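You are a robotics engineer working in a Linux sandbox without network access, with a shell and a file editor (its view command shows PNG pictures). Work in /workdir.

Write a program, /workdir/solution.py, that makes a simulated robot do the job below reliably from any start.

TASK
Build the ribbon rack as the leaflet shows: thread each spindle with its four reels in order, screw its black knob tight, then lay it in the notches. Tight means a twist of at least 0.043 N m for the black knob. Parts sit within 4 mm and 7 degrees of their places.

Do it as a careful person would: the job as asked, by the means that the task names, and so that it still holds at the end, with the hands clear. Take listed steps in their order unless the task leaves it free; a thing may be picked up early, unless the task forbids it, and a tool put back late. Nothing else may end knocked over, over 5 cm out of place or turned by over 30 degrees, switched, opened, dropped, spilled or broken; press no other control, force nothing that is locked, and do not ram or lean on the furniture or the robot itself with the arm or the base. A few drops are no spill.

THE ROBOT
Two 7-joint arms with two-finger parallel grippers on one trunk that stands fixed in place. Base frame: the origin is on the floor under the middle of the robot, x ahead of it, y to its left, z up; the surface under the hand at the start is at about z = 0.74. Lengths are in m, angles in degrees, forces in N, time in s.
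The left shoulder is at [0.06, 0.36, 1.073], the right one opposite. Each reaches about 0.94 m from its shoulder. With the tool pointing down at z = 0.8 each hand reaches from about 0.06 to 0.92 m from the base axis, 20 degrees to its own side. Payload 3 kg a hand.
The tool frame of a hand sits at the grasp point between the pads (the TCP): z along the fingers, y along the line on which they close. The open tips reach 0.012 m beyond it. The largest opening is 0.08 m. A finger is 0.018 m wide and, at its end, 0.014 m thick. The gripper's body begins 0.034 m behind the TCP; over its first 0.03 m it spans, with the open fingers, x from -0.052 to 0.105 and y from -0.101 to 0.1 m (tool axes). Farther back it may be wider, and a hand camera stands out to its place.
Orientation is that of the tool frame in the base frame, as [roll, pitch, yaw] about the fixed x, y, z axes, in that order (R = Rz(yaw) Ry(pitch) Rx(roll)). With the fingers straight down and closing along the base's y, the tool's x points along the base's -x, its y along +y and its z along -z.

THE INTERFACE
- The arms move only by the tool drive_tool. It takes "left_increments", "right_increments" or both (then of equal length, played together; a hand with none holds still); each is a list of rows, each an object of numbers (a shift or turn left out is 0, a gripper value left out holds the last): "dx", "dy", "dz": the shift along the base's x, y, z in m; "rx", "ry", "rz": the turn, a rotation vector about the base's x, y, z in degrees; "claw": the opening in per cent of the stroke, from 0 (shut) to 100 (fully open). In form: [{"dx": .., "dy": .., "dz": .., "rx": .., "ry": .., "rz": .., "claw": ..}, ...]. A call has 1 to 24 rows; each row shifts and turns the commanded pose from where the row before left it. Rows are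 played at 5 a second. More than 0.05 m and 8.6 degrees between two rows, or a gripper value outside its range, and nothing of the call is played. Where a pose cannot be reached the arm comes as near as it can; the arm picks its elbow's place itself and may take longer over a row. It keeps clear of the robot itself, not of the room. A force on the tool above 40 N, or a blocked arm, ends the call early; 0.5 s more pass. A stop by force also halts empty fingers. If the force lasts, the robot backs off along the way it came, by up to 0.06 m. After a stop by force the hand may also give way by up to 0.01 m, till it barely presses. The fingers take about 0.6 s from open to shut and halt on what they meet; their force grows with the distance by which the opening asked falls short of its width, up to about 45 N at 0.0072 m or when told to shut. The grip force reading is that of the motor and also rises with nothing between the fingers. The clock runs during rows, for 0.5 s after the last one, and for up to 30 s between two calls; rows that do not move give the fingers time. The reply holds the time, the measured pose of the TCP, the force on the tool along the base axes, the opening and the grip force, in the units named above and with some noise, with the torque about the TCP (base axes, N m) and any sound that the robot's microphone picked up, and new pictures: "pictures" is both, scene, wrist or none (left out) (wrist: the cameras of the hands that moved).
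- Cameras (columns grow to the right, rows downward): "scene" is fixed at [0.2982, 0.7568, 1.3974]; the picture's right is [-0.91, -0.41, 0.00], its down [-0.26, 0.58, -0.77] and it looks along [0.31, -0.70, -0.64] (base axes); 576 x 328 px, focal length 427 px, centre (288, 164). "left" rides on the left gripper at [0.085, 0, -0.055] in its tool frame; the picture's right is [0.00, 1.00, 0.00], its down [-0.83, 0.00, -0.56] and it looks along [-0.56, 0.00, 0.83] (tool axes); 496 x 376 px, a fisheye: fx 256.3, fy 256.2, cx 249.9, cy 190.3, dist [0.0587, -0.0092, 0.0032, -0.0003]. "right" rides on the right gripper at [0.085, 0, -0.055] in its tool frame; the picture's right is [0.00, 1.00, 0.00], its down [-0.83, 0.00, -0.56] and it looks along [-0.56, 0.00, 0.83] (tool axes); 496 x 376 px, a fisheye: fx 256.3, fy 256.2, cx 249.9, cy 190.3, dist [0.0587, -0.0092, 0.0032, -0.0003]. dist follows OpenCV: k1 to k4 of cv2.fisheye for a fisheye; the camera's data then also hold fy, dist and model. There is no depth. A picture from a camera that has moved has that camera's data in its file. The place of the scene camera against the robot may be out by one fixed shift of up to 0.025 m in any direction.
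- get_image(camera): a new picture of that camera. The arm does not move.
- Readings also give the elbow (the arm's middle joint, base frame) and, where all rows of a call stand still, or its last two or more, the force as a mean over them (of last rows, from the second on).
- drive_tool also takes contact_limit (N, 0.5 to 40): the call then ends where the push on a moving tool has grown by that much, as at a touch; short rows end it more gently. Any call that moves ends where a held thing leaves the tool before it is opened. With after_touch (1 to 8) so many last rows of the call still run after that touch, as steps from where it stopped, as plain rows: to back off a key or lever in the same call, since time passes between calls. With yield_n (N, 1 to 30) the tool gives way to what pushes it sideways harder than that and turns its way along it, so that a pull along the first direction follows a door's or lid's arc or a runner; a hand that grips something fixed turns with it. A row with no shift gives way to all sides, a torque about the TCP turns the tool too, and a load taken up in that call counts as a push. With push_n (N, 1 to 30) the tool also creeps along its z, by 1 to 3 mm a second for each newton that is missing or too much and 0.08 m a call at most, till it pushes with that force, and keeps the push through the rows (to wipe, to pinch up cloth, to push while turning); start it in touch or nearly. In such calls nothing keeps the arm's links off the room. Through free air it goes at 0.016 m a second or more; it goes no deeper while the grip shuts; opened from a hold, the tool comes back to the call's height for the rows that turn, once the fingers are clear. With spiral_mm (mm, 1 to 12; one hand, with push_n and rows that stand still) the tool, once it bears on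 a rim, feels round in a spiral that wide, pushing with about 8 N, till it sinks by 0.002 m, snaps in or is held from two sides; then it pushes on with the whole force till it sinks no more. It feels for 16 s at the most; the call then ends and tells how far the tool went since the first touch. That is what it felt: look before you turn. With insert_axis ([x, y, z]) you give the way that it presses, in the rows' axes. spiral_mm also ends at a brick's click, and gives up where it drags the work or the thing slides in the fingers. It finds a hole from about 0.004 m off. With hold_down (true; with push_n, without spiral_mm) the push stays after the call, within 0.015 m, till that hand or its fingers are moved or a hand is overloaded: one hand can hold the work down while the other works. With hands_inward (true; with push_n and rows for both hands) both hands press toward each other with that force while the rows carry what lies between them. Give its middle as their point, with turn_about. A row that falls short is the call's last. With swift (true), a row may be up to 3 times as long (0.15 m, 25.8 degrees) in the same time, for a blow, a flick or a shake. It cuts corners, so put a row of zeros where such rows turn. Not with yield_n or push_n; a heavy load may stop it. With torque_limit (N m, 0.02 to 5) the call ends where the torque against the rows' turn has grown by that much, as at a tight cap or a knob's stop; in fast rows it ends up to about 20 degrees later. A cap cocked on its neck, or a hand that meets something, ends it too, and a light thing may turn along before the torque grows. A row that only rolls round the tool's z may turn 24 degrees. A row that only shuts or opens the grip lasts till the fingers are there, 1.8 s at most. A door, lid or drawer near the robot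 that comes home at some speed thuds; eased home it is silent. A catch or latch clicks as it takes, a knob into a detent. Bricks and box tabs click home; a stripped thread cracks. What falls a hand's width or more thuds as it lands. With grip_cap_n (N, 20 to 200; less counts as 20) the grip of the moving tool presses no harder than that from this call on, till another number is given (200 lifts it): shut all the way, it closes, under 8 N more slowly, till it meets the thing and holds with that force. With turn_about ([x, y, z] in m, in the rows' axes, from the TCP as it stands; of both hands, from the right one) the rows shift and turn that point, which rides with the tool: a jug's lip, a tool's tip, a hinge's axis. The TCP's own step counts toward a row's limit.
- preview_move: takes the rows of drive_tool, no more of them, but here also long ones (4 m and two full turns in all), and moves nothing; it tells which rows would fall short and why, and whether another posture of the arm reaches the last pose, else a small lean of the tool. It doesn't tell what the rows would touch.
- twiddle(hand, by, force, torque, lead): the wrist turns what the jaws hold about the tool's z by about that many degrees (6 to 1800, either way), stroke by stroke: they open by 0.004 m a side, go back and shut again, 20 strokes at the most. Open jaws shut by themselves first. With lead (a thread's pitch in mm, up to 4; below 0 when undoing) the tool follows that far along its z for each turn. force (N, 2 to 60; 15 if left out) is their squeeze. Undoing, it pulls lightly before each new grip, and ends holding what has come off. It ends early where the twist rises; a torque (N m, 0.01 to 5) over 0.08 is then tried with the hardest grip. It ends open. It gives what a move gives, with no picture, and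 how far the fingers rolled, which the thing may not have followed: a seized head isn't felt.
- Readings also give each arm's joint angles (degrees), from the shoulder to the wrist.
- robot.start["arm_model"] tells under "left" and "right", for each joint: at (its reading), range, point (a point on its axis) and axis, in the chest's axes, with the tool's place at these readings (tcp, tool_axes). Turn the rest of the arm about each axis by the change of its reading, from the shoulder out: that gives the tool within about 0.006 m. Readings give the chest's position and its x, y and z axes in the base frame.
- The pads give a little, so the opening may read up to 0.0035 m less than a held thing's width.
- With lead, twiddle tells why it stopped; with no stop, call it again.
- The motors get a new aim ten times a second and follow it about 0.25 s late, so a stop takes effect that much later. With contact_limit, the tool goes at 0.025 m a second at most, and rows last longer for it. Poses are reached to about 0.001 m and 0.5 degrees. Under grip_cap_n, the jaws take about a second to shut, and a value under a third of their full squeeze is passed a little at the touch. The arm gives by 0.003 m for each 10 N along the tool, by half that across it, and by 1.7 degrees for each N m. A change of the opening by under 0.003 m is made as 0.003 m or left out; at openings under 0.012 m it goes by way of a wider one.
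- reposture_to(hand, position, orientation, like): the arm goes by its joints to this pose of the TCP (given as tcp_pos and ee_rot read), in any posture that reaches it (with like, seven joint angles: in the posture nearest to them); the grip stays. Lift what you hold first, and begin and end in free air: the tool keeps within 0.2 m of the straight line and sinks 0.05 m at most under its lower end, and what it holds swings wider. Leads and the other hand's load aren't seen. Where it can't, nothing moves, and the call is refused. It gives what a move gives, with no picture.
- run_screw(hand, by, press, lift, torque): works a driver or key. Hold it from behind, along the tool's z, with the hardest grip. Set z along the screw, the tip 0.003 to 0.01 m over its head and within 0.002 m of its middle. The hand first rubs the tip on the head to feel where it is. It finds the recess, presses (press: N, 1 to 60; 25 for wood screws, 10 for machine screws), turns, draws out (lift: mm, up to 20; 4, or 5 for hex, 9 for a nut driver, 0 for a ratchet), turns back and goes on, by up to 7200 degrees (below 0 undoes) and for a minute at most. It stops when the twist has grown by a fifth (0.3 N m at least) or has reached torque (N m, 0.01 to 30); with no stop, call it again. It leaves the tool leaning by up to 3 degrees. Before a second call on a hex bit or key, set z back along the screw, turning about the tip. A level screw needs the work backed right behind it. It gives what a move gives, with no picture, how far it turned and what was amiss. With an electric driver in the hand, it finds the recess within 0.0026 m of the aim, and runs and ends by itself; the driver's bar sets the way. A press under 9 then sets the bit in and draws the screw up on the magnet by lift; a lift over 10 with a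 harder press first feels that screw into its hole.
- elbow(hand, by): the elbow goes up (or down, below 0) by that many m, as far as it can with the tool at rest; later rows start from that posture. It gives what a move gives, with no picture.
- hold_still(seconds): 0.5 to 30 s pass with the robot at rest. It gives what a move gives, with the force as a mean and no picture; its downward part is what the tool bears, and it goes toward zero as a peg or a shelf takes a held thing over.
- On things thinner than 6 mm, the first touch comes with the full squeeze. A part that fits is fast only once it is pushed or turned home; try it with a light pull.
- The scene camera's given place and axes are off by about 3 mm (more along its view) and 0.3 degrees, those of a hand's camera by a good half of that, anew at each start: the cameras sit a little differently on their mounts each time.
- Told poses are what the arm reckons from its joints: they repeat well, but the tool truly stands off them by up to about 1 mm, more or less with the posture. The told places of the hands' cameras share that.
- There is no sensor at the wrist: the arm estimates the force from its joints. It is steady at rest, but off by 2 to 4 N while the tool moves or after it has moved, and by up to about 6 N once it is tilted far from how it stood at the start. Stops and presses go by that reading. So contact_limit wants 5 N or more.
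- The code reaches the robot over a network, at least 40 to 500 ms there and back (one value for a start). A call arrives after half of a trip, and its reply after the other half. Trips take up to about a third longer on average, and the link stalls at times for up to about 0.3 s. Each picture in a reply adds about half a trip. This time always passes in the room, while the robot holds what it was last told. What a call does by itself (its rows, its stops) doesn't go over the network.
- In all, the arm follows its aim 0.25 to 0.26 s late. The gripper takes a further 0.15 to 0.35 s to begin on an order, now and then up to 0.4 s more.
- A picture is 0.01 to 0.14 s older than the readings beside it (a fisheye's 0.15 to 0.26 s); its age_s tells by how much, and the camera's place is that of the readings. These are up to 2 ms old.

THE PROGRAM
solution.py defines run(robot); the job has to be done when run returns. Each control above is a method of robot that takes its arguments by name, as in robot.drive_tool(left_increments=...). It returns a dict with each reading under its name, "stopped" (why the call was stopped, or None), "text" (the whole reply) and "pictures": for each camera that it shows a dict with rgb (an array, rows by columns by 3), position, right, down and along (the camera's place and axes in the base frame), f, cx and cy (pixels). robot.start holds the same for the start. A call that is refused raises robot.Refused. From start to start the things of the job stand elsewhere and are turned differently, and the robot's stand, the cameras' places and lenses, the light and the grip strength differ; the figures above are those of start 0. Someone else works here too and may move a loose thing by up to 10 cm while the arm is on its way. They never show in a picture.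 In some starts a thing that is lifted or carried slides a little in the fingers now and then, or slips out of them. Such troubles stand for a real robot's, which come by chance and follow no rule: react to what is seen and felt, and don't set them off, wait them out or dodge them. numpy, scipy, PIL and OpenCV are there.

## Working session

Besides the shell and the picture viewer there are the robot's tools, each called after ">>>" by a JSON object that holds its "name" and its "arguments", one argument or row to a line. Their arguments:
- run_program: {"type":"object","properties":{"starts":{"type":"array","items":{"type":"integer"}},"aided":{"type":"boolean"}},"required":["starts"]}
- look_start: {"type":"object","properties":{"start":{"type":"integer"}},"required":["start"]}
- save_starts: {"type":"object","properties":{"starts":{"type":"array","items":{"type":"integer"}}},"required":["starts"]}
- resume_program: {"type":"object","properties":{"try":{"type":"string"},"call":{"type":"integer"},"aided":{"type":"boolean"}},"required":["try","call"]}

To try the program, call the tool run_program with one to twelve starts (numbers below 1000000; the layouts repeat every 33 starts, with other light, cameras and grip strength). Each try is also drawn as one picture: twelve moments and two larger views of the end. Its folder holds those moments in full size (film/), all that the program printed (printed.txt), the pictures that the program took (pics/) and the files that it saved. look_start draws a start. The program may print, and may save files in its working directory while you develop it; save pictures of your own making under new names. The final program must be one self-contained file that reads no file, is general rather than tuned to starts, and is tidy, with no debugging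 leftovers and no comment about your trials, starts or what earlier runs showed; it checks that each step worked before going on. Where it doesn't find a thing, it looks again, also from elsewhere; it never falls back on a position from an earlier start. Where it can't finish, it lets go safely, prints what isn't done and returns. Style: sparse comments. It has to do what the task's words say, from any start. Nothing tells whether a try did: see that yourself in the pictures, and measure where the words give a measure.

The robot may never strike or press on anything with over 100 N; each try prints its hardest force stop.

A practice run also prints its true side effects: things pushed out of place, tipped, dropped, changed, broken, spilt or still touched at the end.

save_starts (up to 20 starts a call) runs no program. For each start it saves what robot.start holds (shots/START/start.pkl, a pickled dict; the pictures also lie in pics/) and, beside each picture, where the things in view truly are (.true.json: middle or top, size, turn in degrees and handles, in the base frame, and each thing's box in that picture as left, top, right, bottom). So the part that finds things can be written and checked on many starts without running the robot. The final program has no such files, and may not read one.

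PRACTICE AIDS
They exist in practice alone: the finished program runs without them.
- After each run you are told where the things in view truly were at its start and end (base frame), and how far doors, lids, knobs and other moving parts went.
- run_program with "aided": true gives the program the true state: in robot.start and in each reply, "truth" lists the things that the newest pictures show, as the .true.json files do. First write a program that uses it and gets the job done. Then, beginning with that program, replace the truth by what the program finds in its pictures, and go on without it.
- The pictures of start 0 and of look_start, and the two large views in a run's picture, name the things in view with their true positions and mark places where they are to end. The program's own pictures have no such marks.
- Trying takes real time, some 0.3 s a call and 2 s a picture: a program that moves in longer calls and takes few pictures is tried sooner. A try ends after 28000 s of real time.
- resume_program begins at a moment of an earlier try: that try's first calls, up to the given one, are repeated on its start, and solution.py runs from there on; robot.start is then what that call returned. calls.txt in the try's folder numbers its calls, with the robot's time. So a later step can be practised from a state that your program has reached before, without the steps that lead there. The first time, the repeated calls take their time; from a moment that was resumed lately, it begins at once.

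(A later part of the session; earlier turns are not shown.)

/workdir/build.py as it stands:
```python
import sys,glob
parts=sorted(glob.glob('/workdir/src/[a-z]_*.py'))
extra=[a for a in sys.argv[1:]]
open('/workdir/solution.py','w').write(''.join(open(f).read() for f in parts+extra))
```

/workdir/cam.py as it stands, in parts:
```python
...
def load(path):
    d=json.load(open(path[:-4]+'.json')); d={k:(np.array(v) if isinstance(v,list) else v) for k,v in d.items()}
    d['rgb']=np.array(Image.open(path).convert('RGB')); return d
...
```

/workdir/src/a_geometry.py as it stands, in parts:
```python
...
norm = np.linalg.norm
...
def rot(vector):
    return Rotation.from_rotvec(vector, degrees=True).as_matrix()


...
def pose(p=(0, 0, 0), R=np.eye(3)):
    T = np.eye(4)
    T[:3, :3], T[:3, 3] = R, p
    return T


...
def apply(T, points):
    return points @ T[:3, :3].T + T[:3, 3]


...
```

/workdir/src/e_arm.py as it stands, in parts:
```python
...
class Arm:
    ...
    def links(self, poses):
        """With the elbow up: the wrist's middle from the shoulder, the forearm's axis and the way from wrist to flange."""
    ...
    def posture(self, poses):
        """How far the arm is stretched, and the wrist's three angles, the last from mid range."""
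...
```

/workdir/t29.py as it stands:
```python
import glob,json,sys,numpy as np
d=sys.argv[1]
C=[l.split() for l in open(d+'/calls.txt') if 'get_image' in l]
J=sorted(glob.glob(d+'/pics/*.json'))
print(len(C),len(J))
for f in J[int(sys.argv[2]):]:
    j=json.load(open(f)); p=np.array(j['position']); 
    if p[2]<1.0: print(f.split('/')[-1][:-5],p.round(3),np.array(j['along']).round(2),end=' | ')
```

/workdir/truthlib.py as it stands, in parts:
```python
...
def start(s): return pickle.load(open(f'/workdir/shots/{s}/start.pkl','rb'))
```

```bash
cd /workdir; cat src/c_vision.py src/d_search.py; ls runs/037_start73; cat runs/037_start73/printed.txt
```

```text
# ---------------------------------------------------------------- vision

def log_colour(rgb):
    r, g, b = np.moveaxis(np.log(rgb + 4), -1, 0)
    return np.stack([(r + g + b) / 3, r - g, g - b], -1)


def cast(origin, rays, scene):
    """Depth and tint of the first hit of each ray in a list of (pieces, pose); the tint is -1 for none."""
    depth, tint = np.full(len(rays), np.inf), np.full(len(rays), -1)
    for pieces, T in scene:
        o, d = apply(inv(T), origin), rays @ T[:3, :3]
        for piece in pieces:
            t = piece.entry(o, d)
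            tint[t < depth] = TINT_INDEX[piece.tint]
            depth = np.minimum(depth, t)
    return depth, tint


class Camera:
    """A hand's fisheye: its mount, the error of its arm's readings and the table's colour in it."""

    def __init__(self):
        self.mount, self.offset = CAMERA, np.zeros(3)
        self.table = None


class View:
    def __init__(self, camera, picture, told, width, held=()):
        self.camera, self.told, self.width, self.held = camera, told, width, list(held)
        self.rgb = np.float32(picture['rgb'])
        self.size = np.array(self.rgb.shape[1::-1])
        self.focal, self.centre = np.array([picture['f'], picture['fy']]), np.array([picture['cx'], picture['cy']]) - .5
        self.lens = np.r_[np.array(picture['dist'])[::-1], 1]
        self.grid = np.stack(np.meshgrid(*(np.arange(2, n, 4) for n in self.size)), -1)
        self.free = cv2.dilate(np.uint8(self.sketch(self.hand + self.held) >= 0), np.ones((3, 3))) == 0
        self.table = self.table_colour(self.rays(self.grid[self.free]), self.rgb[2::4, 2::4][self.free])

    def sketch(self, scene):
        """The tints that a scene would show at every fourth pixel."""
        return cast(self.origin, self.rays(self.grid.reshape(-1, 2)), scene)[1].reshape(self.grid.shape[:2])

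    def table_colour(self, rays, rgb):
        spot = self.origin + rays * ((self.origin[2] - TABLE) / np.maximum(-rays[:, 2], 1e-3))[:, None]
        colour = log_colour(rgb[(abs(spot[:, 0] - .69) < .19) & (abs(spot[:, 1]) < .6)])
        if self.camera.table is None:
            self.camera.table = np.median(colour, 0)
        grey = colour[norm(colour[:, 1:] - self.camera.table[1:], axis=1) < .1]
        if len(grey) > 200:
            self.camera.table = np.r_[np.percentile(grey[:, 0], 60), self.camera.table[1:]]
        return np.float32(self.camera.table)

    @property
    def tool(self):
        return pose(self.camera.offset) @ self.told

    @property
    def hand(self):
        return [(PALM, self.tool)] + [(FINGER, self.tool @ pose(Y * s * self.width / 2, np.diag([s, s, 1]))) for s in (1, -1)]

    @property
    def place(self):
        return self.tool @ self.camera.mount

    @property
    def origin(self):
        return self.place[:3, 3]

    def project(self, points):
        q = apply(inv(self.place), points)
        r = np.hypot(q[..., 0], q[..., 1]) + 1e-12
        t = np.minimum(np.arctan2(r, q[..., 2]), 1.6)
        return self.centre + self.focal * q[..., :2] * (t * np.polyval(self.lens, t * t) / r)[..., None]

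    def rays(self, pixels):
        q = (pixels - self.centre) / self.focal
        t = r = norm(q, axis=-1, keepdims=True) + 1e-12
        for _ in range(5):
            t = r / np.polyval(self.lens, t * t)
        return np.concatenate([q * np.sin(t) / r, np.cos(t)], -1) @ self.place[:3, :3].T

    def shows(self, pixels):
        return (abs(pixels - self.size / 2) < self.size / 2 - 4).all(-1) & (norm(pixels - self.centre, axis=-1) < 285)

    def likeness(self, rgb):
        """The share of each tint in each colour."""
        colour = log_colour(rgb) - self.table
        miss = sum(((colour[..., i, None] - TINT_MEAN[:, i]) / TINT_SPREAD[:, i]) ** 2 for i in range(3))
        weight = (1 + miss / 6) ** -4.5
        return weight / weight.sum(-1, keepdims=True)

    def outline(self, pieces, T, others):
        """Points on the visible outline of a part, their normals in the picture and the tint inside."""
        eye = apply(inv(T), self.origin)
        found = []
        for piece in [p for p in pieces if p.tint != 'table']:
            along = unit(piece.centre - eye)
            right = unit(np.cross(along, [.3, .5, .81]))
            d = piece.points - eye
            flat = d @ np.array([right, np.cross(along, right)]).T / np.maximum(d @ along, 1e-4)[:, None]
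            loop = piece.points[cv2.convexHull(np.float32(flat), returnPoints=False)[:, 0]]
            edges = np.roll(loop, -1, 0) - loop
            pixels = self.project(apply(T, loop))
            ends = np.cumsum(np.r_[0, norm(np.roll(pixels, -1, 0) - pixels, axis=1) + 1e-9])
            at = np.interp(np.arange(1, ends[-1], max(2.5, ends[-1] / 120)), ends, np.arange(len(ends)))
            i = np.minimum(at.astype(int), len(loop) - 1)
            found.append(np.c_[loop[i] + edges[i] * (at - i)[:, None], unit(edges[i]), np.full(len(i), TINT_INDEX[piece.tint])])
        found = np.vstack(found)
        points, inner = found[:, :3], found[:, 6].astype(int)
        pixels = self.project(apply(T, points))
        normals = unit(self.project(apply(T, points + 1e-4 * found[:, 3:6])) - pixels)[:, ::-1] * [1, -1]
        probes = pixels + normals * np.array([-.8, .8, 2.5])[:, None, None]
        rays = self.rays(probes.reshape(-1, 2))
        depth, tint = (a.reshape(3, -1) for a in cast(self.origin, rays, [(pieces, T)] + others + self.held))
        hand = cast(self.origin, rays, self.hand)[0].reshape(3, -1)
        own = norm(points - eye, axis=1)
        keep = (tint[0] == inner) & (tint[1] != inner) & (tint[2] != inner) & self.shows(pixels)
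        keep &= (depth[1:].min(0) > own * .96) & (hand.min(0) > own + .025) & (depth[0] > own * .88)
        return points[keep], normals[keep], inner[keep]

    def edges(self, pixels, normals, inner, reach):
        """Where along each normal the inner tint ends, in pixels, and how plainly."""
        steps = np.arange(-reach - 3, reach + 4)
        path = np.float32(pixels[:, None] + normals[:, None] * steps[:, None])
        across = np.float32(normals[:, None, ::-1] * [1, -1])
        rgb = sum(cv2.remap(self.rgb, path + k * across, None, cv2.INTER_LINEAR, borderMode=cv2.BORDER_REPLICATE)
                  for k in (-1, 0, 1)) / 3
        n = np.arange(len(pixels))
        like = self.likeness(rgb)
        like[..., 1] += like[..., 0]
        like = like[n, :, inner]
        colour = log_colour(rgb) * [.6, 1, 1]
        plain = np.maximum(like[:, :-6] + like[:, 1:-5] - like[:, 5:-1] - like[:, 6:], 0) / 2
        slope = norm(colour[:, 4:-2] - colour[:, 2:-4], axis=-1)
        best = np.argmax((plain + .02) * slope / (1 + (steps[3:-3] / (reach + 1)) ** 2), 1)
        window = rgb[n[:, None], best[:, None] + np.arange(7)]
        middle = window.mean(1, keepdims=True) + 4
        linear = (window / middle) @ np.array([[.2, 1, 0], [.2, -1, 1], [.2, 0, -1]])
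        drops = -np.diff(linear, axis=1)
        drops = np.maximum((drops * drops[:, 1:5].sum(1, keepdims=True)).sum(-1), 0)
        drops = np.maximum(drops - .3 * drops.max(1, keepdims=True), 1e-12)
        return best - reach + drops @ np.arange(-2.5, 3) / drops.sum(1), plain[n, best]


def fit(pieces, T, views, slack, frame=None, others=(), reaches=(9, 5, 3, 3)):
    """Lays a part's outline on the pictures. slack: how far it may shift (m) and turn (degrees) in the frame's axes.
    Gives the pose and the share of the outline that was found."""
    frame = pose(T[:3, 3]) if frame is None else frame
    slack, local = np.array(slack, float), inv(frame) @ T
    free = np.flatnonzero(slack)
    state, quality = np.zeros(6), 0.

    def placed(s):
        return frame @ nudge(s * slack) @ local

    for reach in reaches:
        marks = []
        for view in views:
            points, normals, inner = view.outline(pieces, placed(state), list(others))
            if len(points):
                pixels = view.project(apply(placed(state), points))
                coarse = np.hypot(.9, .08 / norm(apply(placed(state), points) - view.origin, axis=1))
                shift, plain = view.edges(pixels, normals, inner, round(reach * coarse.mean()))
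                marks.append((view, points, normals / coarse[:, None], ((pixels * normals).sum(1) + shift) / coarse, plain))
        if not marks:
            return T, 0.

        def misses(s):
            moved_to = placed(s)
            return np.concatenate([(v.project(apply(moved_to, p)) * n).sum(1) - at for v, p, n, at, _ in marks])

        trust = np.minimum(np.concatenate([m[4] for m in marks]) / .4, 1)
        miss = misses(state)
        J = np.array([(misses(state + np.eye(6)[i] * .01) - miss) / .01 for i in free]).T.reshape(len(miss), -1)
        step = np.zeros(len(free))
        for scale in np.geomspace(reach, reach / 5, 6):
            w = trust / (1 + ((miss + J @ step) / scale) ** 2) ** 2
            step = -np.linalg.solve(J.T * w @ J + np.eye(len(free)) * 3, J.T @ (w * miss) + state[free] * 3)
        state[free] += step
        quality = (trust / (1 + ((miss + J @ step) / 1.3) ** 4)).sum() / (len(miss) + 5)
    return placed(state), quality


class Votes:
    """How many of the views see each tint through each cell above the table, known things left out."""
    CELL = .004
    LEVELS = TABLE + np.array([.012, .026, .044, .066, .095, .125])

    def __init__(self, views, known=()):
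        self.xs, self.ys = np.arange(.42, 1.04, self.CELL), np.arange(-.66, .68, self.CELL)
        cells = np.stack(np.meshgrid(self.LEVELS, self.ys, self.xs, indexing='ij')[::-1], -1)
        total, weight = 0, 0
        for view in views:
            pixels = view.project(cells)
            u, v = np.moveaxis(np.clip(pixels + .5, 0, view.size - 1).astype(int), -1, 0)
            w = np.float32(view.shows(pixels) * view.free[v // 4, u // 4] * (.25 / norm(cells - view.origin, axis=-1)) ** 3)
            sketch = view.sketch(known)
            new = np.stack([cv2.dilate(np.uint8(sketch == tint), np.ones((3, 3))) == 0 for tint in range(len(TINTS))], -1)
            total = total + view.likeness(cv2.GaussianBlur(view.rgb, (0, 0), .7))[v, u] * new[v // 4, u // 4] * w[..., None]
            weight = weight + w
        self.share = total / (weight[..., None] + .1)

    def pattern(self, pieces, rest):
        """The votes that a part would get, less their mean, by (level, tint)."""
        corners = apply(rest, np.vstack([p.points for p in pieces]))
        n = int(norm(corners[:, :2], axis=1).max() / self.CELL) + 5
        span = np.arange(-n, n + 1) * self.CELL
        eyes = heading(np.arange(0, 360, 45)) * np.array([.08, .2] * 4)[:, None] + UP * (TABLE + .32)
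        kernels = {}
        for level in np.flatnonzero(self.LEVELS < corners[:, 2].max() + .006):
            cells = np.stack(np.meshgrid(span, span, self.LEVELS[level]), -1).reshape(-1, 3)
            seen = np.array([cast(eye, unit(cells - eye), [(pieces, rest)])[1] for eye in eyes]).reshape(-1, len(span), len(span))
            near = cv2.dilate(np.uint8((seen >= 0).mean(0) > .45), cv2.getStructuringElement(cv2.MORPH_ELLIPSE, (9, 9))) > 0
            for tint in np.unique(seen[seen > TINT_INDEX['white']]):
                share = (seen == tint).mean(0)
                if share.max() > .45:
                    kernels[level, tint] = np.float32((share - share[near].mean()) * near)
        return kernels

    def peaks(self, thing, count):
        """The likeliest poses of a thing that rests as it does at the origin."""
        kernels, rest, yaws = self.pattern(*thing.body), thing.T, np.arange(0, 1 if thing.plain else 360, 6)
        power = {key: (k * k).sum() for key, k in kernels.items()}
        scores = np.zeros((len(yaws), len(self.ys), len(self.xs)), np.float32)
        for (level, tint), kernel in kernels.items():
            share, middle = np.ascontiguousarray(self.share[level, ..., tint]), len(kernel) // 2
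            for i, yaw in enumerate(yaws):
                turned_kernel = cv2.warpAffine(kernel, cv2.getRotationMatrix2D((middle, middle), -float(yaw), 1), kernel.shape)
                scores[i] += cv2.filter2D(share, -1, turned_kernel) / power[level, tint] ** .5
        best = scores.max(0) / sum(p ** .5 for p in power.values())
        rows, cols = np.nonzero((best == cv2.dilate(best, np.ones((7, 7)))) & (best > .1) & (self.xs > NEAR) & (self.xs < FAR))
        order = np.argsort(-best[rows, cols])[:count]
        return [pose((self.xs[c], self.ys[r], 0), rot(UP * yaws[scores[:, r, c].argmax()])) @ rest
                for r, c in zip(rows[order], cols[order])]

    def leaflet(self):
        """The pose of the leaflet's foot: the leaning plane on which the views agree about printed colours."""
        printed = (self.share[..., TINT_INDEX['black']:] ** 2).sum(-1)
        level, along = np.meshgrid(np.arange(1, len(self.LEVELS)), np.arange(-.18, .181, .008))
        back = (self.LEVELS[level] - TABLE) * LEAFLET_LEAN
        feet = np.stack(np.meshgrid(np.arange(.86, .97, self.CELL), np.arange(-.3, .4, .01)), -1).reshape(-1, 1, 1, 2)
        best = 0, None
        for yaw in range(-24, 25, 2):
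            spots = feet + np.stack([back, along], -1) @ rot(UP * yaw)[:2, :2].T
            col, line = np.moveaxis(np.rint((spots - [self.xs[0], self.ys[0]]) / self.CELL).astype(int), -1, 0)
            score = printed[level, line, np.minimum(col, len(self.xs) - 1)].mean((1, 2))
            if score.max() > best[0]:
                best = score.max(), pose((*feet[score.argmax()].ravel(), TABLE), rot(UP * yaw))
        return best[1]


def calibrate(views, reels):
    """Fits each camera's mount and each arm's offset so that all views agree on the reels' white rings."""
    cameras, marks = list(dict.fromkeys(view.camera for view in views)), []
    slack = .01, .01, 0, 0, 0, 0
    for view in views:
        seen = []
        for i, (pieces, T, others) in enumerate(reels):
            T, quality = fit(pieces, T, [view], slack, others=others, reaches=(7, 4))
            if quality > .4:
                T, quality = fit(pieces[-1:], T, [view], slack, others=others + [(pieces[:-1], T)], reaches=(2, 2))
                if quality > .65:
                    seen.append([i, *view.project(apply(T, UP * REEL))])
        if seen:
            marks.append((view, np.array(seen)))
    tops = np.reshape([apply(T, UP * REEL) for _, T, _ in reels], (-1, 3))
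    spread = np.array([.003] * 3 + [.4] * 3 + [.0007, .0007, .001])
    size = len(cameras) * len(spread)

    def misses(x):
        for camera, change in zip(cameras, x[:size].reshape(len(cameras), -1) * spread):
            camera.mount, camera.offset = CAMERA @ nudge(change), change[6:]
        points = tops + x[size:].reshape(-1, 2) @ np.eye(2, 3) * .01
        return np.concatenate([(v.project(points[m[:, 0].astype(int)]) - m[:, 1:]).ravel() / .3 for v, m in marks] + [x])

    misses(least_squares(misses, np.zeros(size + 2 * len(reels)), loss='soft_l1').x)
calls.txt
film
film.png
pics
printed.txt
solution.py
Trouble: the front knob slipped out.
Trouble: the front knob is not where it was.
Trouble: the front knob slipped out.
Trouble: the front knob is not where it was.
Trouble: the fingers met something beside the front knob.
Trouble: the fingers met something beside the front knob.
Trouble: the front knob is not where it was.
Trouble: the fingers met something beside the front knob.
Trouble: the right arm stopped: stopped in row 7 (right hand): the arm was blocked (forearm on something outside); the commanded pose is now the measured one.
Trouble: the right arm stopped: stopped in row 7 (right hand): the arm was blocked (forearm on something outside); the commanded pose is now the measured one.
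Not done: the front knob is not on the front spindle; the front spindle is not on the base; the teal reel is not on the back spindle; the blue reel is not on the back spindle; the purple reel is not on the back spindle; the pink reel is not on the back spindle; the back knob is not on the back spindle; the back spindle is not on the base
```

```bash
cd /workdir; python3 build.py; md5sum solution.py; python3 t29.py runs/037_start73 48; echo; ls runs/037_start73/film; cat sheet.py; grep -n "blocked\|get_image" runs/037_start73/calls.txt | tail -40 | cut -c1-200
```

```text
225b897d7c8823390bad1bc3e95f5751  solution.py
192 195
254_left [ 0.593 -0.054  0.951] [ 0.11 -0.69 -0.71] | 259_left [0.452 0.306 0.858] [ 0.43 -0.36 -0.83] | 264_left [0.453 0.305 0.816] [ 0.43 -0.36 -0.83] | 333_right [0.6   0.222 0.858] [-0.53  0.2  -0.83] | 402_left [0.494 0.379 0.858] [ 0.49 -0.28 -0.83] | 408_left [0.494 0.379 0.817] [ 0.49 -0.28 -0.83] | 475_left [0.453 0.425 0.85 ] [ 0.44 -0.36 -0.83] | 484_left [0.454 0.427 0.811] [ 0.43 -0.37 -0.83] | 488_left [0.72  0.565 0.854] [-0.01 -0.56 -0.83] | 495_left [0.721 0.566 0.862] [-0.01 -0.58 -0.82] | 502_right [0.439 0.295 0.842] [ 0.7  -0.02 -0.72] | 510_right [0.439 0.303 0.799] [ 0.69 -0.07 -0.72] | 514_right [ 0.706 -0.302  0.858] [ 0.55  0.08 -0.83] | 523_right [ 0.704 -0.301  0.869] [ 0.56  0.07 -0.82] | 587_right [ 0.757 -0.291  0.903] [ 0.03 -0.3  -0.95] | 660_right [ 0.757 -0.289  0.903] [ 0.04 -0.3  -0.95] | 731_right [ 0.77  -0.371  0.857] [-0.09  0.56 -0.82] | 739_right [ 0.77  -0.371  0.812] [-0.09  0.56 -0.83] | 742_right [ 0.768 -0.387  0.855] [-0.05  0.56 -0.83] | 751_right [ 0.769 -0.387  0.87 ] [-0.06  0.55 -0.83] | 820_right [ 0.751 -0.308  0.903] [ 0.03 -0.3  -0.95] | 
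00_0s.png
01_39s.png
02_104s.png
03_146s.png
04_236s.png
05_328s.png
06_503s.png
07_690s.png
08_860s.png
09_1008s.png
10_1241s.png
11_1448s.png
import sys, numpy as np, cv2
from PIL import Image
def sheet(ims,out,cols=3,labels=None,scale=1):
    ims=[np.array(Image.open(i).convert('RGB')) if isinstance(i,str) else i.copy() for i in ims]
    if scale!=1: ims=[cv2.resize(i,None,fx=scale,fy=scale,interpolation=cv2.INTER_CUBIC if scale>1 else cv2.INTER_AREA) for i in ims]
    H=max(i.shape[0] for i in ims); W=max(i.shape[1] for i in ims); rows=-(-len(ims)//cols)
    S=np.zeros((rows*H,cols*W,3),np.uint8)
    for k,i in enumerate(ims):
        if i.ndim==2: i=np.dstack([i]*3)
        i=np.ascontiguousarray(i)
        if labels: cv2.putText(i,str(labels[k]),(3,14),0,.5,(255,255,0),1)
        S[k//cols*H:k//cols*H+i.shape[0],k%cols*W:k%cols*W+i.shape[1]]=i
    Image.fromarray(S).save(out)
if __name__=='__main__':
    f=sys.argv[3:]; sheet(f,'/workdir/v/a.png',int(sys.argv[1]),[x.split('/')[-1][:-4] for x in f],float(sys.argv[2]))
714:714 1138.3 s get_image
717:717 1143.4 s get_image
724:724 1156.9 s get_image
727:727 1161.1 s get_image
736:736 1175.7 s get_image
740:740 1179.7 s get_image
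743:743 1183.3 s get_image
747:747 1188.4 s get_image
750:750 1193.8 s get_image
755:755 1203.7 s get_image
758:758 1207.8 s get_image
762:762 1229.7 s get_image
773:773 1248.8 s get_image
777:777 1253.0 s get_image
780:780 1256.7 s get_image
784:784 1261.9 s get_image
787:787 1267.2 s get_image
792:792 1277.1 s get_image
795:795 1281.1 s get_image
800:800 1289.9 s get_image
804:804 1294.0 s get_image
807:807 1297.7 s get_image
811:811 1303.1 s get_image
814:814 1308.4 s get_image
819:819 1318.3 s get_image
822:822 1322.4 s get_image
833:833 1349.1 s get_image
837:837 1353.1 s get_image
840:840 1356.9 s get_image
844:844 1362.3 s get_image
847:847 1367.7 s get_image
852:852 1377.5 s get_image
855:855 1381.5 s get_image
862:862 1393.0 s get_image
866:866 1397.0 s get_image
869:869 1400.7 s get_image
873:873 1406.1 s get_image
878:878 1414.5 s get_image
883:883 1424.3 s get_image
886:886 1428.2 s get_image
```

View /workdir/runs/037_start73/film.png

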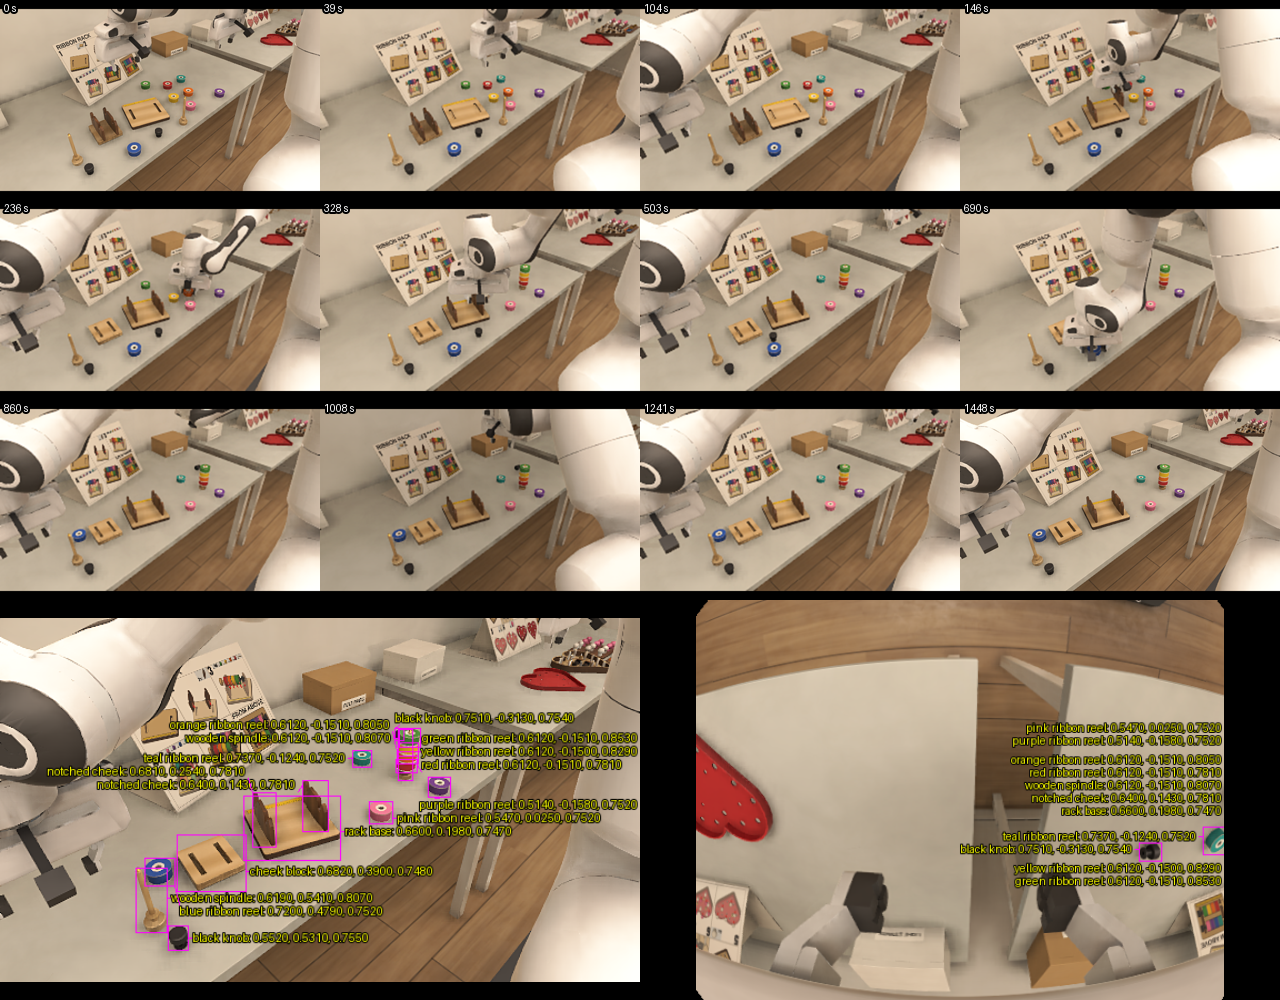

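```bash
cd /workdir; P=runs/037_start73/pics; python3 sheet.py 3 1 $P/502_right.png $P/510_right.png $P/514_right.png $P/523_right.png $P/587_right.png $P/660_right.png $P/731_right.png $P/751_right.png $P/820_right.png; sed -n '535,560p;755,772p;818,832p;884,892p' runs/037_start73/calls.txt | cut -c1-220
```

```text
535 862.6 s get_image
536 864.1 s drive_tool
537 865.5 s drive_tool
538 866.8 s drive_tool
539 868.4 s drive_tool
540 873.8 s drive_tool
541 874.9 s drive_tool
542 876.2 s drive_tool
543 877.8 s reposture_to
544 880.6 s drive_tool
545 881.5 s drive_tool
546 881.6 s get_image
547 883.5 s drive_tool
548 884.6 s drive_tool
549 885.5 s drive_tool
550 885.7 s get_image
551 888.4 s drive_tool
552 889.4 s drive_tool
553 890.3 s drive_tool
554 890.4 s get_image
555 893.6 s drive_tool
556 894.8 s drive_tool
557 895.6 s drive_tool
558 895.8 s get_image
559 900.1 s drive_tool
560 901.0 s drive_tool
755 1203.7 s get_image
756 1206.8 s drive_tool
757 1207.6 s drive_tool
758 1207.8 s get_image
759 1226.6 s drive_tool
760 1228.7 s drive_tool
761 1229.5 s drive_tool
762 1229.7 s get_image
763 1231.2 s drive_tool
764 1232.4 s drive_tool
765 1233.9 s drive_tool
766 1235.3 s drive_tool
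767 1240.8 s drive_tool
768 1241.8 s drive_tool
769 1243.1 s drive_tool
770 1245.0 s reposture_to
771 1247.8 s drive_tool
772 1248.6 s drive_tool
818 1318.1 s drive_tool
819 1318.3 s get_image
820 1321.3 s drive_tool
821 1322.2 s drive_tool
822 1322.4 s get_image
823 1331.0 s drive_tool
824 1333.2 s drive_tool
825 1334.4 s drive_tool
826 1335.9 s drive_tool
827 1341.3 s drive_tool
828 1342.4 s drive_tool
829 1343.7 s drive_tool
830 1345.7 s reposture_to
831 1348.1 s drive_tool
832 1348.9 s drive_tool
884 1427.3 s drive_tool
885 1428.1 s drive_tool
886 1428.2 s get_image
887 1437.0 s drive_tool
888 1439.1 s drive_tool
889 1440.3 s drive_tool
890 1441.9 s drive_tool
891 1447.4 s drive_tool
892 1448.2 s drive_tool
```

View /workdir/v/a.png

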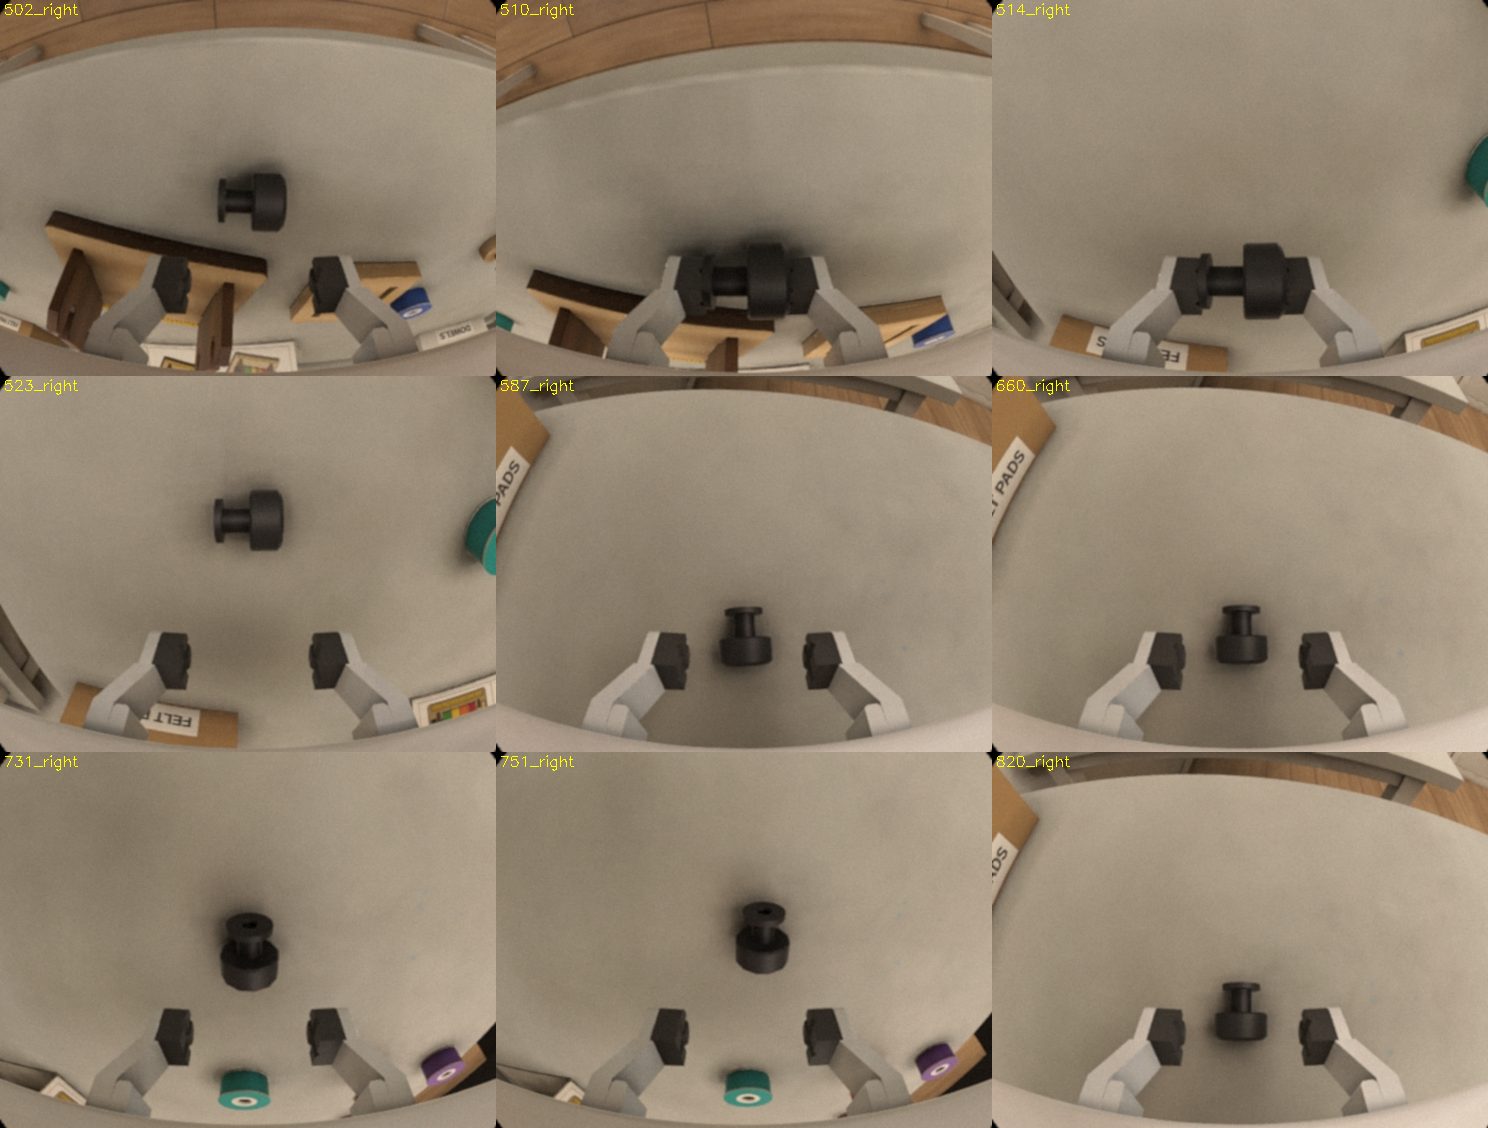

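```bash
cd /workdir; cat > solution.py <<'E'
import pickle, numpy as np
def run(robot):
    s=dict(robot.start)
    print(s['text'][:1500])
    pickle.dump({k:v for k,v in s.items() if k!='pictures'},open('state.pkl','wb'))
    r=robot.get_image(camera='scene')
    r=robot.get_image(camera='left')
E
```

```text
(no output)
```

>>> {"name": "resume_program", "arguments": {
  "try": "runs/037_start73",
  "call": 824,
  "aided": true
}}

```text
start 73: the program ran to its end; ended at 1334 s after 2 calls; force stops 0; side effects: rack spindle is still touched; picture: runs/039_start73/film.png
truly, at the start (base frame, m): rack base middle [0.661, 0.198, 0.747], turned 70.0 degrees; notched cheek middle [0.686, 0.416, 0.783], turned -99.0 degrees; notched cheek middle [0.677, 0.362, 0.783], turned -99.0 degrees; wooden spindle middle [0.502, 0.125, 0.807], turned -26.0 degrees; red ribbon reel middle [0.742, -0.026, 0.752], turned 171.0 degrees; orange ribbon reel middle [0.626, -0.054, 0.752], turned -137.0 degrees; yellow ribbon reel middle [0.642, 0.035, 0.752], turned 130.0 degrees; green ribbon reel middle [0.822, 0.055, 0.752], turned 158.0 degrees; wooden spindle middle [0.619, 0.541, 0.807], turned -62.0 degrees; teal ribbon reel middle [0.737, -0.124, 0.752], turned 15.0 degrees; blue ribbon reel middle [0.519, 0.371, 0.752], turned -105.0 degrees; purple ribbon reel middle [0.514, -0.158, 0.752], turned -36.0 degrees; pink ribbon reel middle [0.547, 0.025, 0.752], turned 174.0 degrees; black knob middle [0.519, 0.251, 0.755], turned -30.0 degrees; black knob middle [0.552, 0.531, 0.755], turned 94.0 degrees; cheek block middle [0.681, 0.389, 0.748], turned -99.0 degrees
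truly, at the end (base frame, m): rack base middle [0.66, 0.198, 0.747], turned 70.0 degrees; notched cheek middle [0.64, 0.143, 0.781], turned -110.0 degrees; notched cheek middle [0.681, 0.254, 0.781], turned -110.0 degrees; wooden spindle middle [0.612, -0.151, 0.807], turned -45.0 degrees; red ribbon reel middle [0.612, -0.151, 0.781], turned 171.0 degrees; orange ribbon reel middle [0.612, -0.151, 0.805], turned 173.0 degrees; yellow ribbon reel middle [0.612, -0.15, 0.829], turned 149.0 degrees; green ribbon reel middle [0.612, -0.151, 0.853], turned 86.0 degrees; wooden spindle middle [0.619, 0.541, 0.807], turned -62.0 degrees; teal ribbon reel middle [0.737, -0.124, 0.752], turned 15.0 degrees; blue ribbon reel middle [0.72, 0.479, 0.752], turned -156.0 degrees; purple ribbon reel middle [0.514, -0.158, 0.752], turned -36.0 degrees; pink ribbon reel middle [0.547, 0.025, 0.752], turned 174.0 degrees; black knob middle [0.751, -0.313, 0.754], turned 6.0 degrees; black knob middle [0.552, 0.531, 0.755], turned 94.0 degrees; brown supply box middle [1.07, -0.38, 0.79], turned -94.0 degrees
time: 1333.2
left_tcp_pos: [0.5193, 0.6594, 1.0005]
left_ee_rot: [179.9, 0.1, -180.0]
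left_force: [-1.1, 0.9, 0.8]
left_ft_torque: [0.07, -0.01, 0.11]
left_gripper_width: 0.0798
left_grasp_force: 0.0
left_joint angles: [7.9, 6.1, -41.6, 123.8, 5.1, 51.6, -36.8]
left_elbow: [0.1621, 0.4009, 1.3813]
right_tcp_pos: [0.7494, -0.2973, 0.8042]
right_ee_rot: [-179.5, -52.3, -83.9]
right_force: [-3.2, -1.3, -1.2]
right_ft_torque: [-0.07, -0.26, 0.51]
right_gripper_width: 0.048
right_grasp_force: 0.0
right_joint angles: [24.4, 55.0, -10.8, 80.9, -47.3, 66.1, -50.5]
right_elbow: [0.344, -0.2481, 1.1882]
right joints allow a turn about the tool's z of: [210.0, -160.0]
the right forearm leant on something, up to 16 N
chest position: [-0.0, -0.0002, 1.0729]
chest axes: [[1.0, 0.0, 0.0], [0.0, 1.0, 0.0], [0.0, 0.0, 1.0]]
hardest press of base, trunk or arm so far: 47 N
stops so far: 7
stopped in row 7 (right hand): the arm was blocked (forearm on something outside); the commanded pose is now the measured one
```

```bash
cd /workdir; python3 build.py; md5sum solution.py; ls runs/039_start73 runs/039_start73/pics; cat > t30.py <<'E'
from dev import *
s=pickle.load(open('runs/039_start73/state.pkl','rb'))
s0=pickle.load(open('shots/7/start.pkl','rb'))
print([k for k in s]) 
am=s.get('arm_model') or s0['arm_model']
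m=am['right']; print({k:np.array(v).round(3).tolist() for k,v in m.items()})
def chain(m,q):
    T=np.eye(4); out=[]
    for at,p,a,x in zip(m['at'],m['point'],m['axis'],q):
        p,a=np.array(p),np.array(a)
        out.append((apply(T,p),T[:3,:3]@a))
        T=T@pose(p)@pose(R=rot(a*(x-at)))@pose(-p)
    return out,apply(T,np.array(m['tcp']))
o,t=chain(m,s['right_joint angles']); c=np.array(s['chest position'])
for p,a in o: print(p+c,a)
print(t+c)
r=dict(s); r['arm_model']=am
arm=Arm(None,r,'right'); w,f,out=arm.links(arm.told); print('model wrist',w+arm.shoulder,f,out,arm.posture(arm.told))
tip=np.array([.612,-.151,.874])
print('model gaps',[norm(w+arm.shoulder-f*d-tip) for d in (0,.08,.16)])
E
python3 t30.py
```

```text
225b897d7c8823390bad1bc3e95f5751  solution.py
runs/039_start73:
calls.txt
film
film.png
pics
printed.txt
solution.py
state.pkl

runs/039_start73/pics:
886_scene.json
886_scene.png
887_left.json
887_left.png
['stopped', 'text', 'time', 'left_tcp_pos', 'left_ee_rot', 'left_force', 'left_ft_torque', 'left_gripper_width', 'left_grasp_force', 'left_joint angles', 'left_elbow', 'right_tcp_pos', 'right_ee_rot', 'right_force', 'right_ft_torque', 'right_gripper_width', 'right_grasp_force', 'right_joint angles', 'right_elbow', "right joints allow a turn about the tool's z of", 'the right forearm leant on something, up to 16 N', 'chest position', 'chest axes', 'hardest press of base, trunk or arm so far', 'stops so far', 'stopped in row 7 (right hand)', 'truth', 'arm_model']Traceback (most recent call last):
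  File "/workdir/t30.py", line 6, in <module>
    m=am['right']; print({k:np.array(v).round(3).tolist() for k,v in m.items()})
                            ~~~~~~~~~~~~~~~~~^^^
numpy._core._exceptions._UFuncOutputCastingError: Cannot cast ufunc 'multiply' output from dtype('float64') to dtype('bool') with casting rule 'same_kind'
```

```bash
cd /workdir; sed -i "s/; print({k:np.array(v).round(3).tolist() for k,v in m.items()})/; print(m)/" t30.py; python3 t30.py | tail -n +2; python3 sheet.py 1 2 runs/039_start73/pics/886_scene.png
```

```text
{'at': [21.7, -2.32, 5.05, 129.59, 0.22, 52.67, 26.54], 'range': [[-164.0, 164.0], [-99.0, 99.0], [-164.0, 164.0], [6.0, 174.0], [-164.0, 164.0], [-33.0, 179.0], [-209.0, 119.0]], 'point': [[0.06, -0.36, 0.0], [0.06, -0.36, 0.0], [0.0481, -0.3647, 0.3157], [0.1217, -0.3276, 0.3191], [0.4395, -0.1682, 0.1521], [0.4395, -0.1682, 0.1521], [0.5183, -0.1288, 0.0452]], 'axis': [[0.0, 0.0, 1.0], [-0.3698, 0.9291, 0.0], [-0.0377, -0.015, 0.9992], [-0.45, 0.893, -0.0036], [0.7116, 0.3561, -0.6057], [-0.4479, 0.8941, -0.0004], [0.0011, 0.0, -1.0]], 'slides': [False, False, False, False, False, False, False], 'tcp': [0.5184, -0.1288, -0.0548], 'tool_axes': [[-1.0, -0.0013, -0.0011], [-0.0013, 1.0, 0.0], [0.0011, 0.0, -1.0]]}
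[ 0.06   -0.3602  1.0729] [0. 0. 1.]
[ 0.06   -0.3602  1.0729] [-0.4132  0.9106  0.    ]
[ 0.2957 -0.2532  1.2541] [0.7459 0.3384 0.5737]
[ 0.3444 -0.2481  1.1878] [-0.3079  0.9389 -0.1536]
[ 0.6668 -0.1773  0.9747] [ 0.7011  0.1148 -0.7038]
[ 0.6668 -0.1773  0.9747] [-0.6815  0.3985 -0.6138]
[ 0.7405 -0.2197  0.8654] [ 0.0922 -0.7854 -0.612 ]
[ 0.7497 -0.2982  0.8042]
model wrist [ 0.6682 -0.1774  0.9763] [ 0.6773  0.2036 -0.707 ] [ 0.7048  0.4857 -0.5172] (np.float64(0.6423719285407054), np.float64(55.79769884857283), np.float64(70.418021164874), np.float64(-3.798520966477213))
model gaps [np.float64(0.11964959265190582), np.float64(0.1644929253657149), np.float64(0.2293465063369711)]
```

View /workdir/v/a.png

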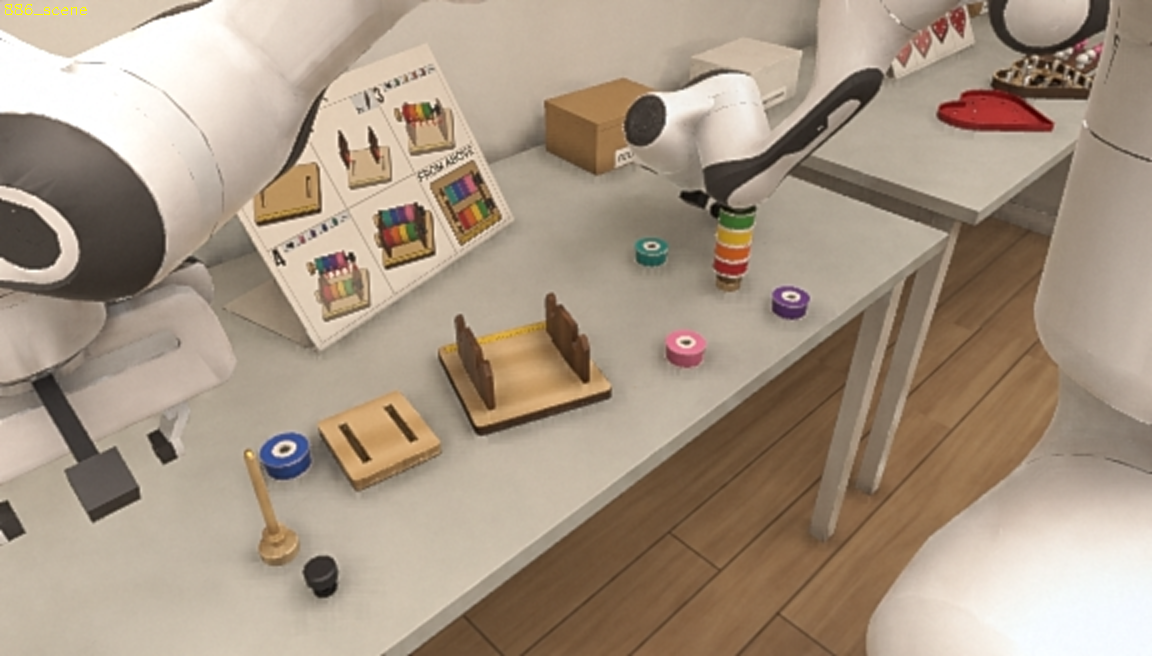

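```bash
cd /workdir; F=runs/037_start73/film; python3 sheet.py 2 1.3 $F/03_146s.png $F/04_236s.png $F/05_328s.png $F/07_690s.png; python3 - <<'E'
import pickle
s=pickle.load(open('/workdir/runs/039_start73/state.pkl','rb'))
print(s['arm_model']['left']['axis'])
E
```

```text
[[0.0, 0.0, -1.0], [0.0912, 0.9958, 0.0], [-0.1387, 0.0127, -0.9903], [0.1265, 0.992, -0.005], [-0.8293, 0.1085, 0.5481], [0.1299, 0.9915, 0.0003], [0.0007, -0.0004, 1.0]]
```

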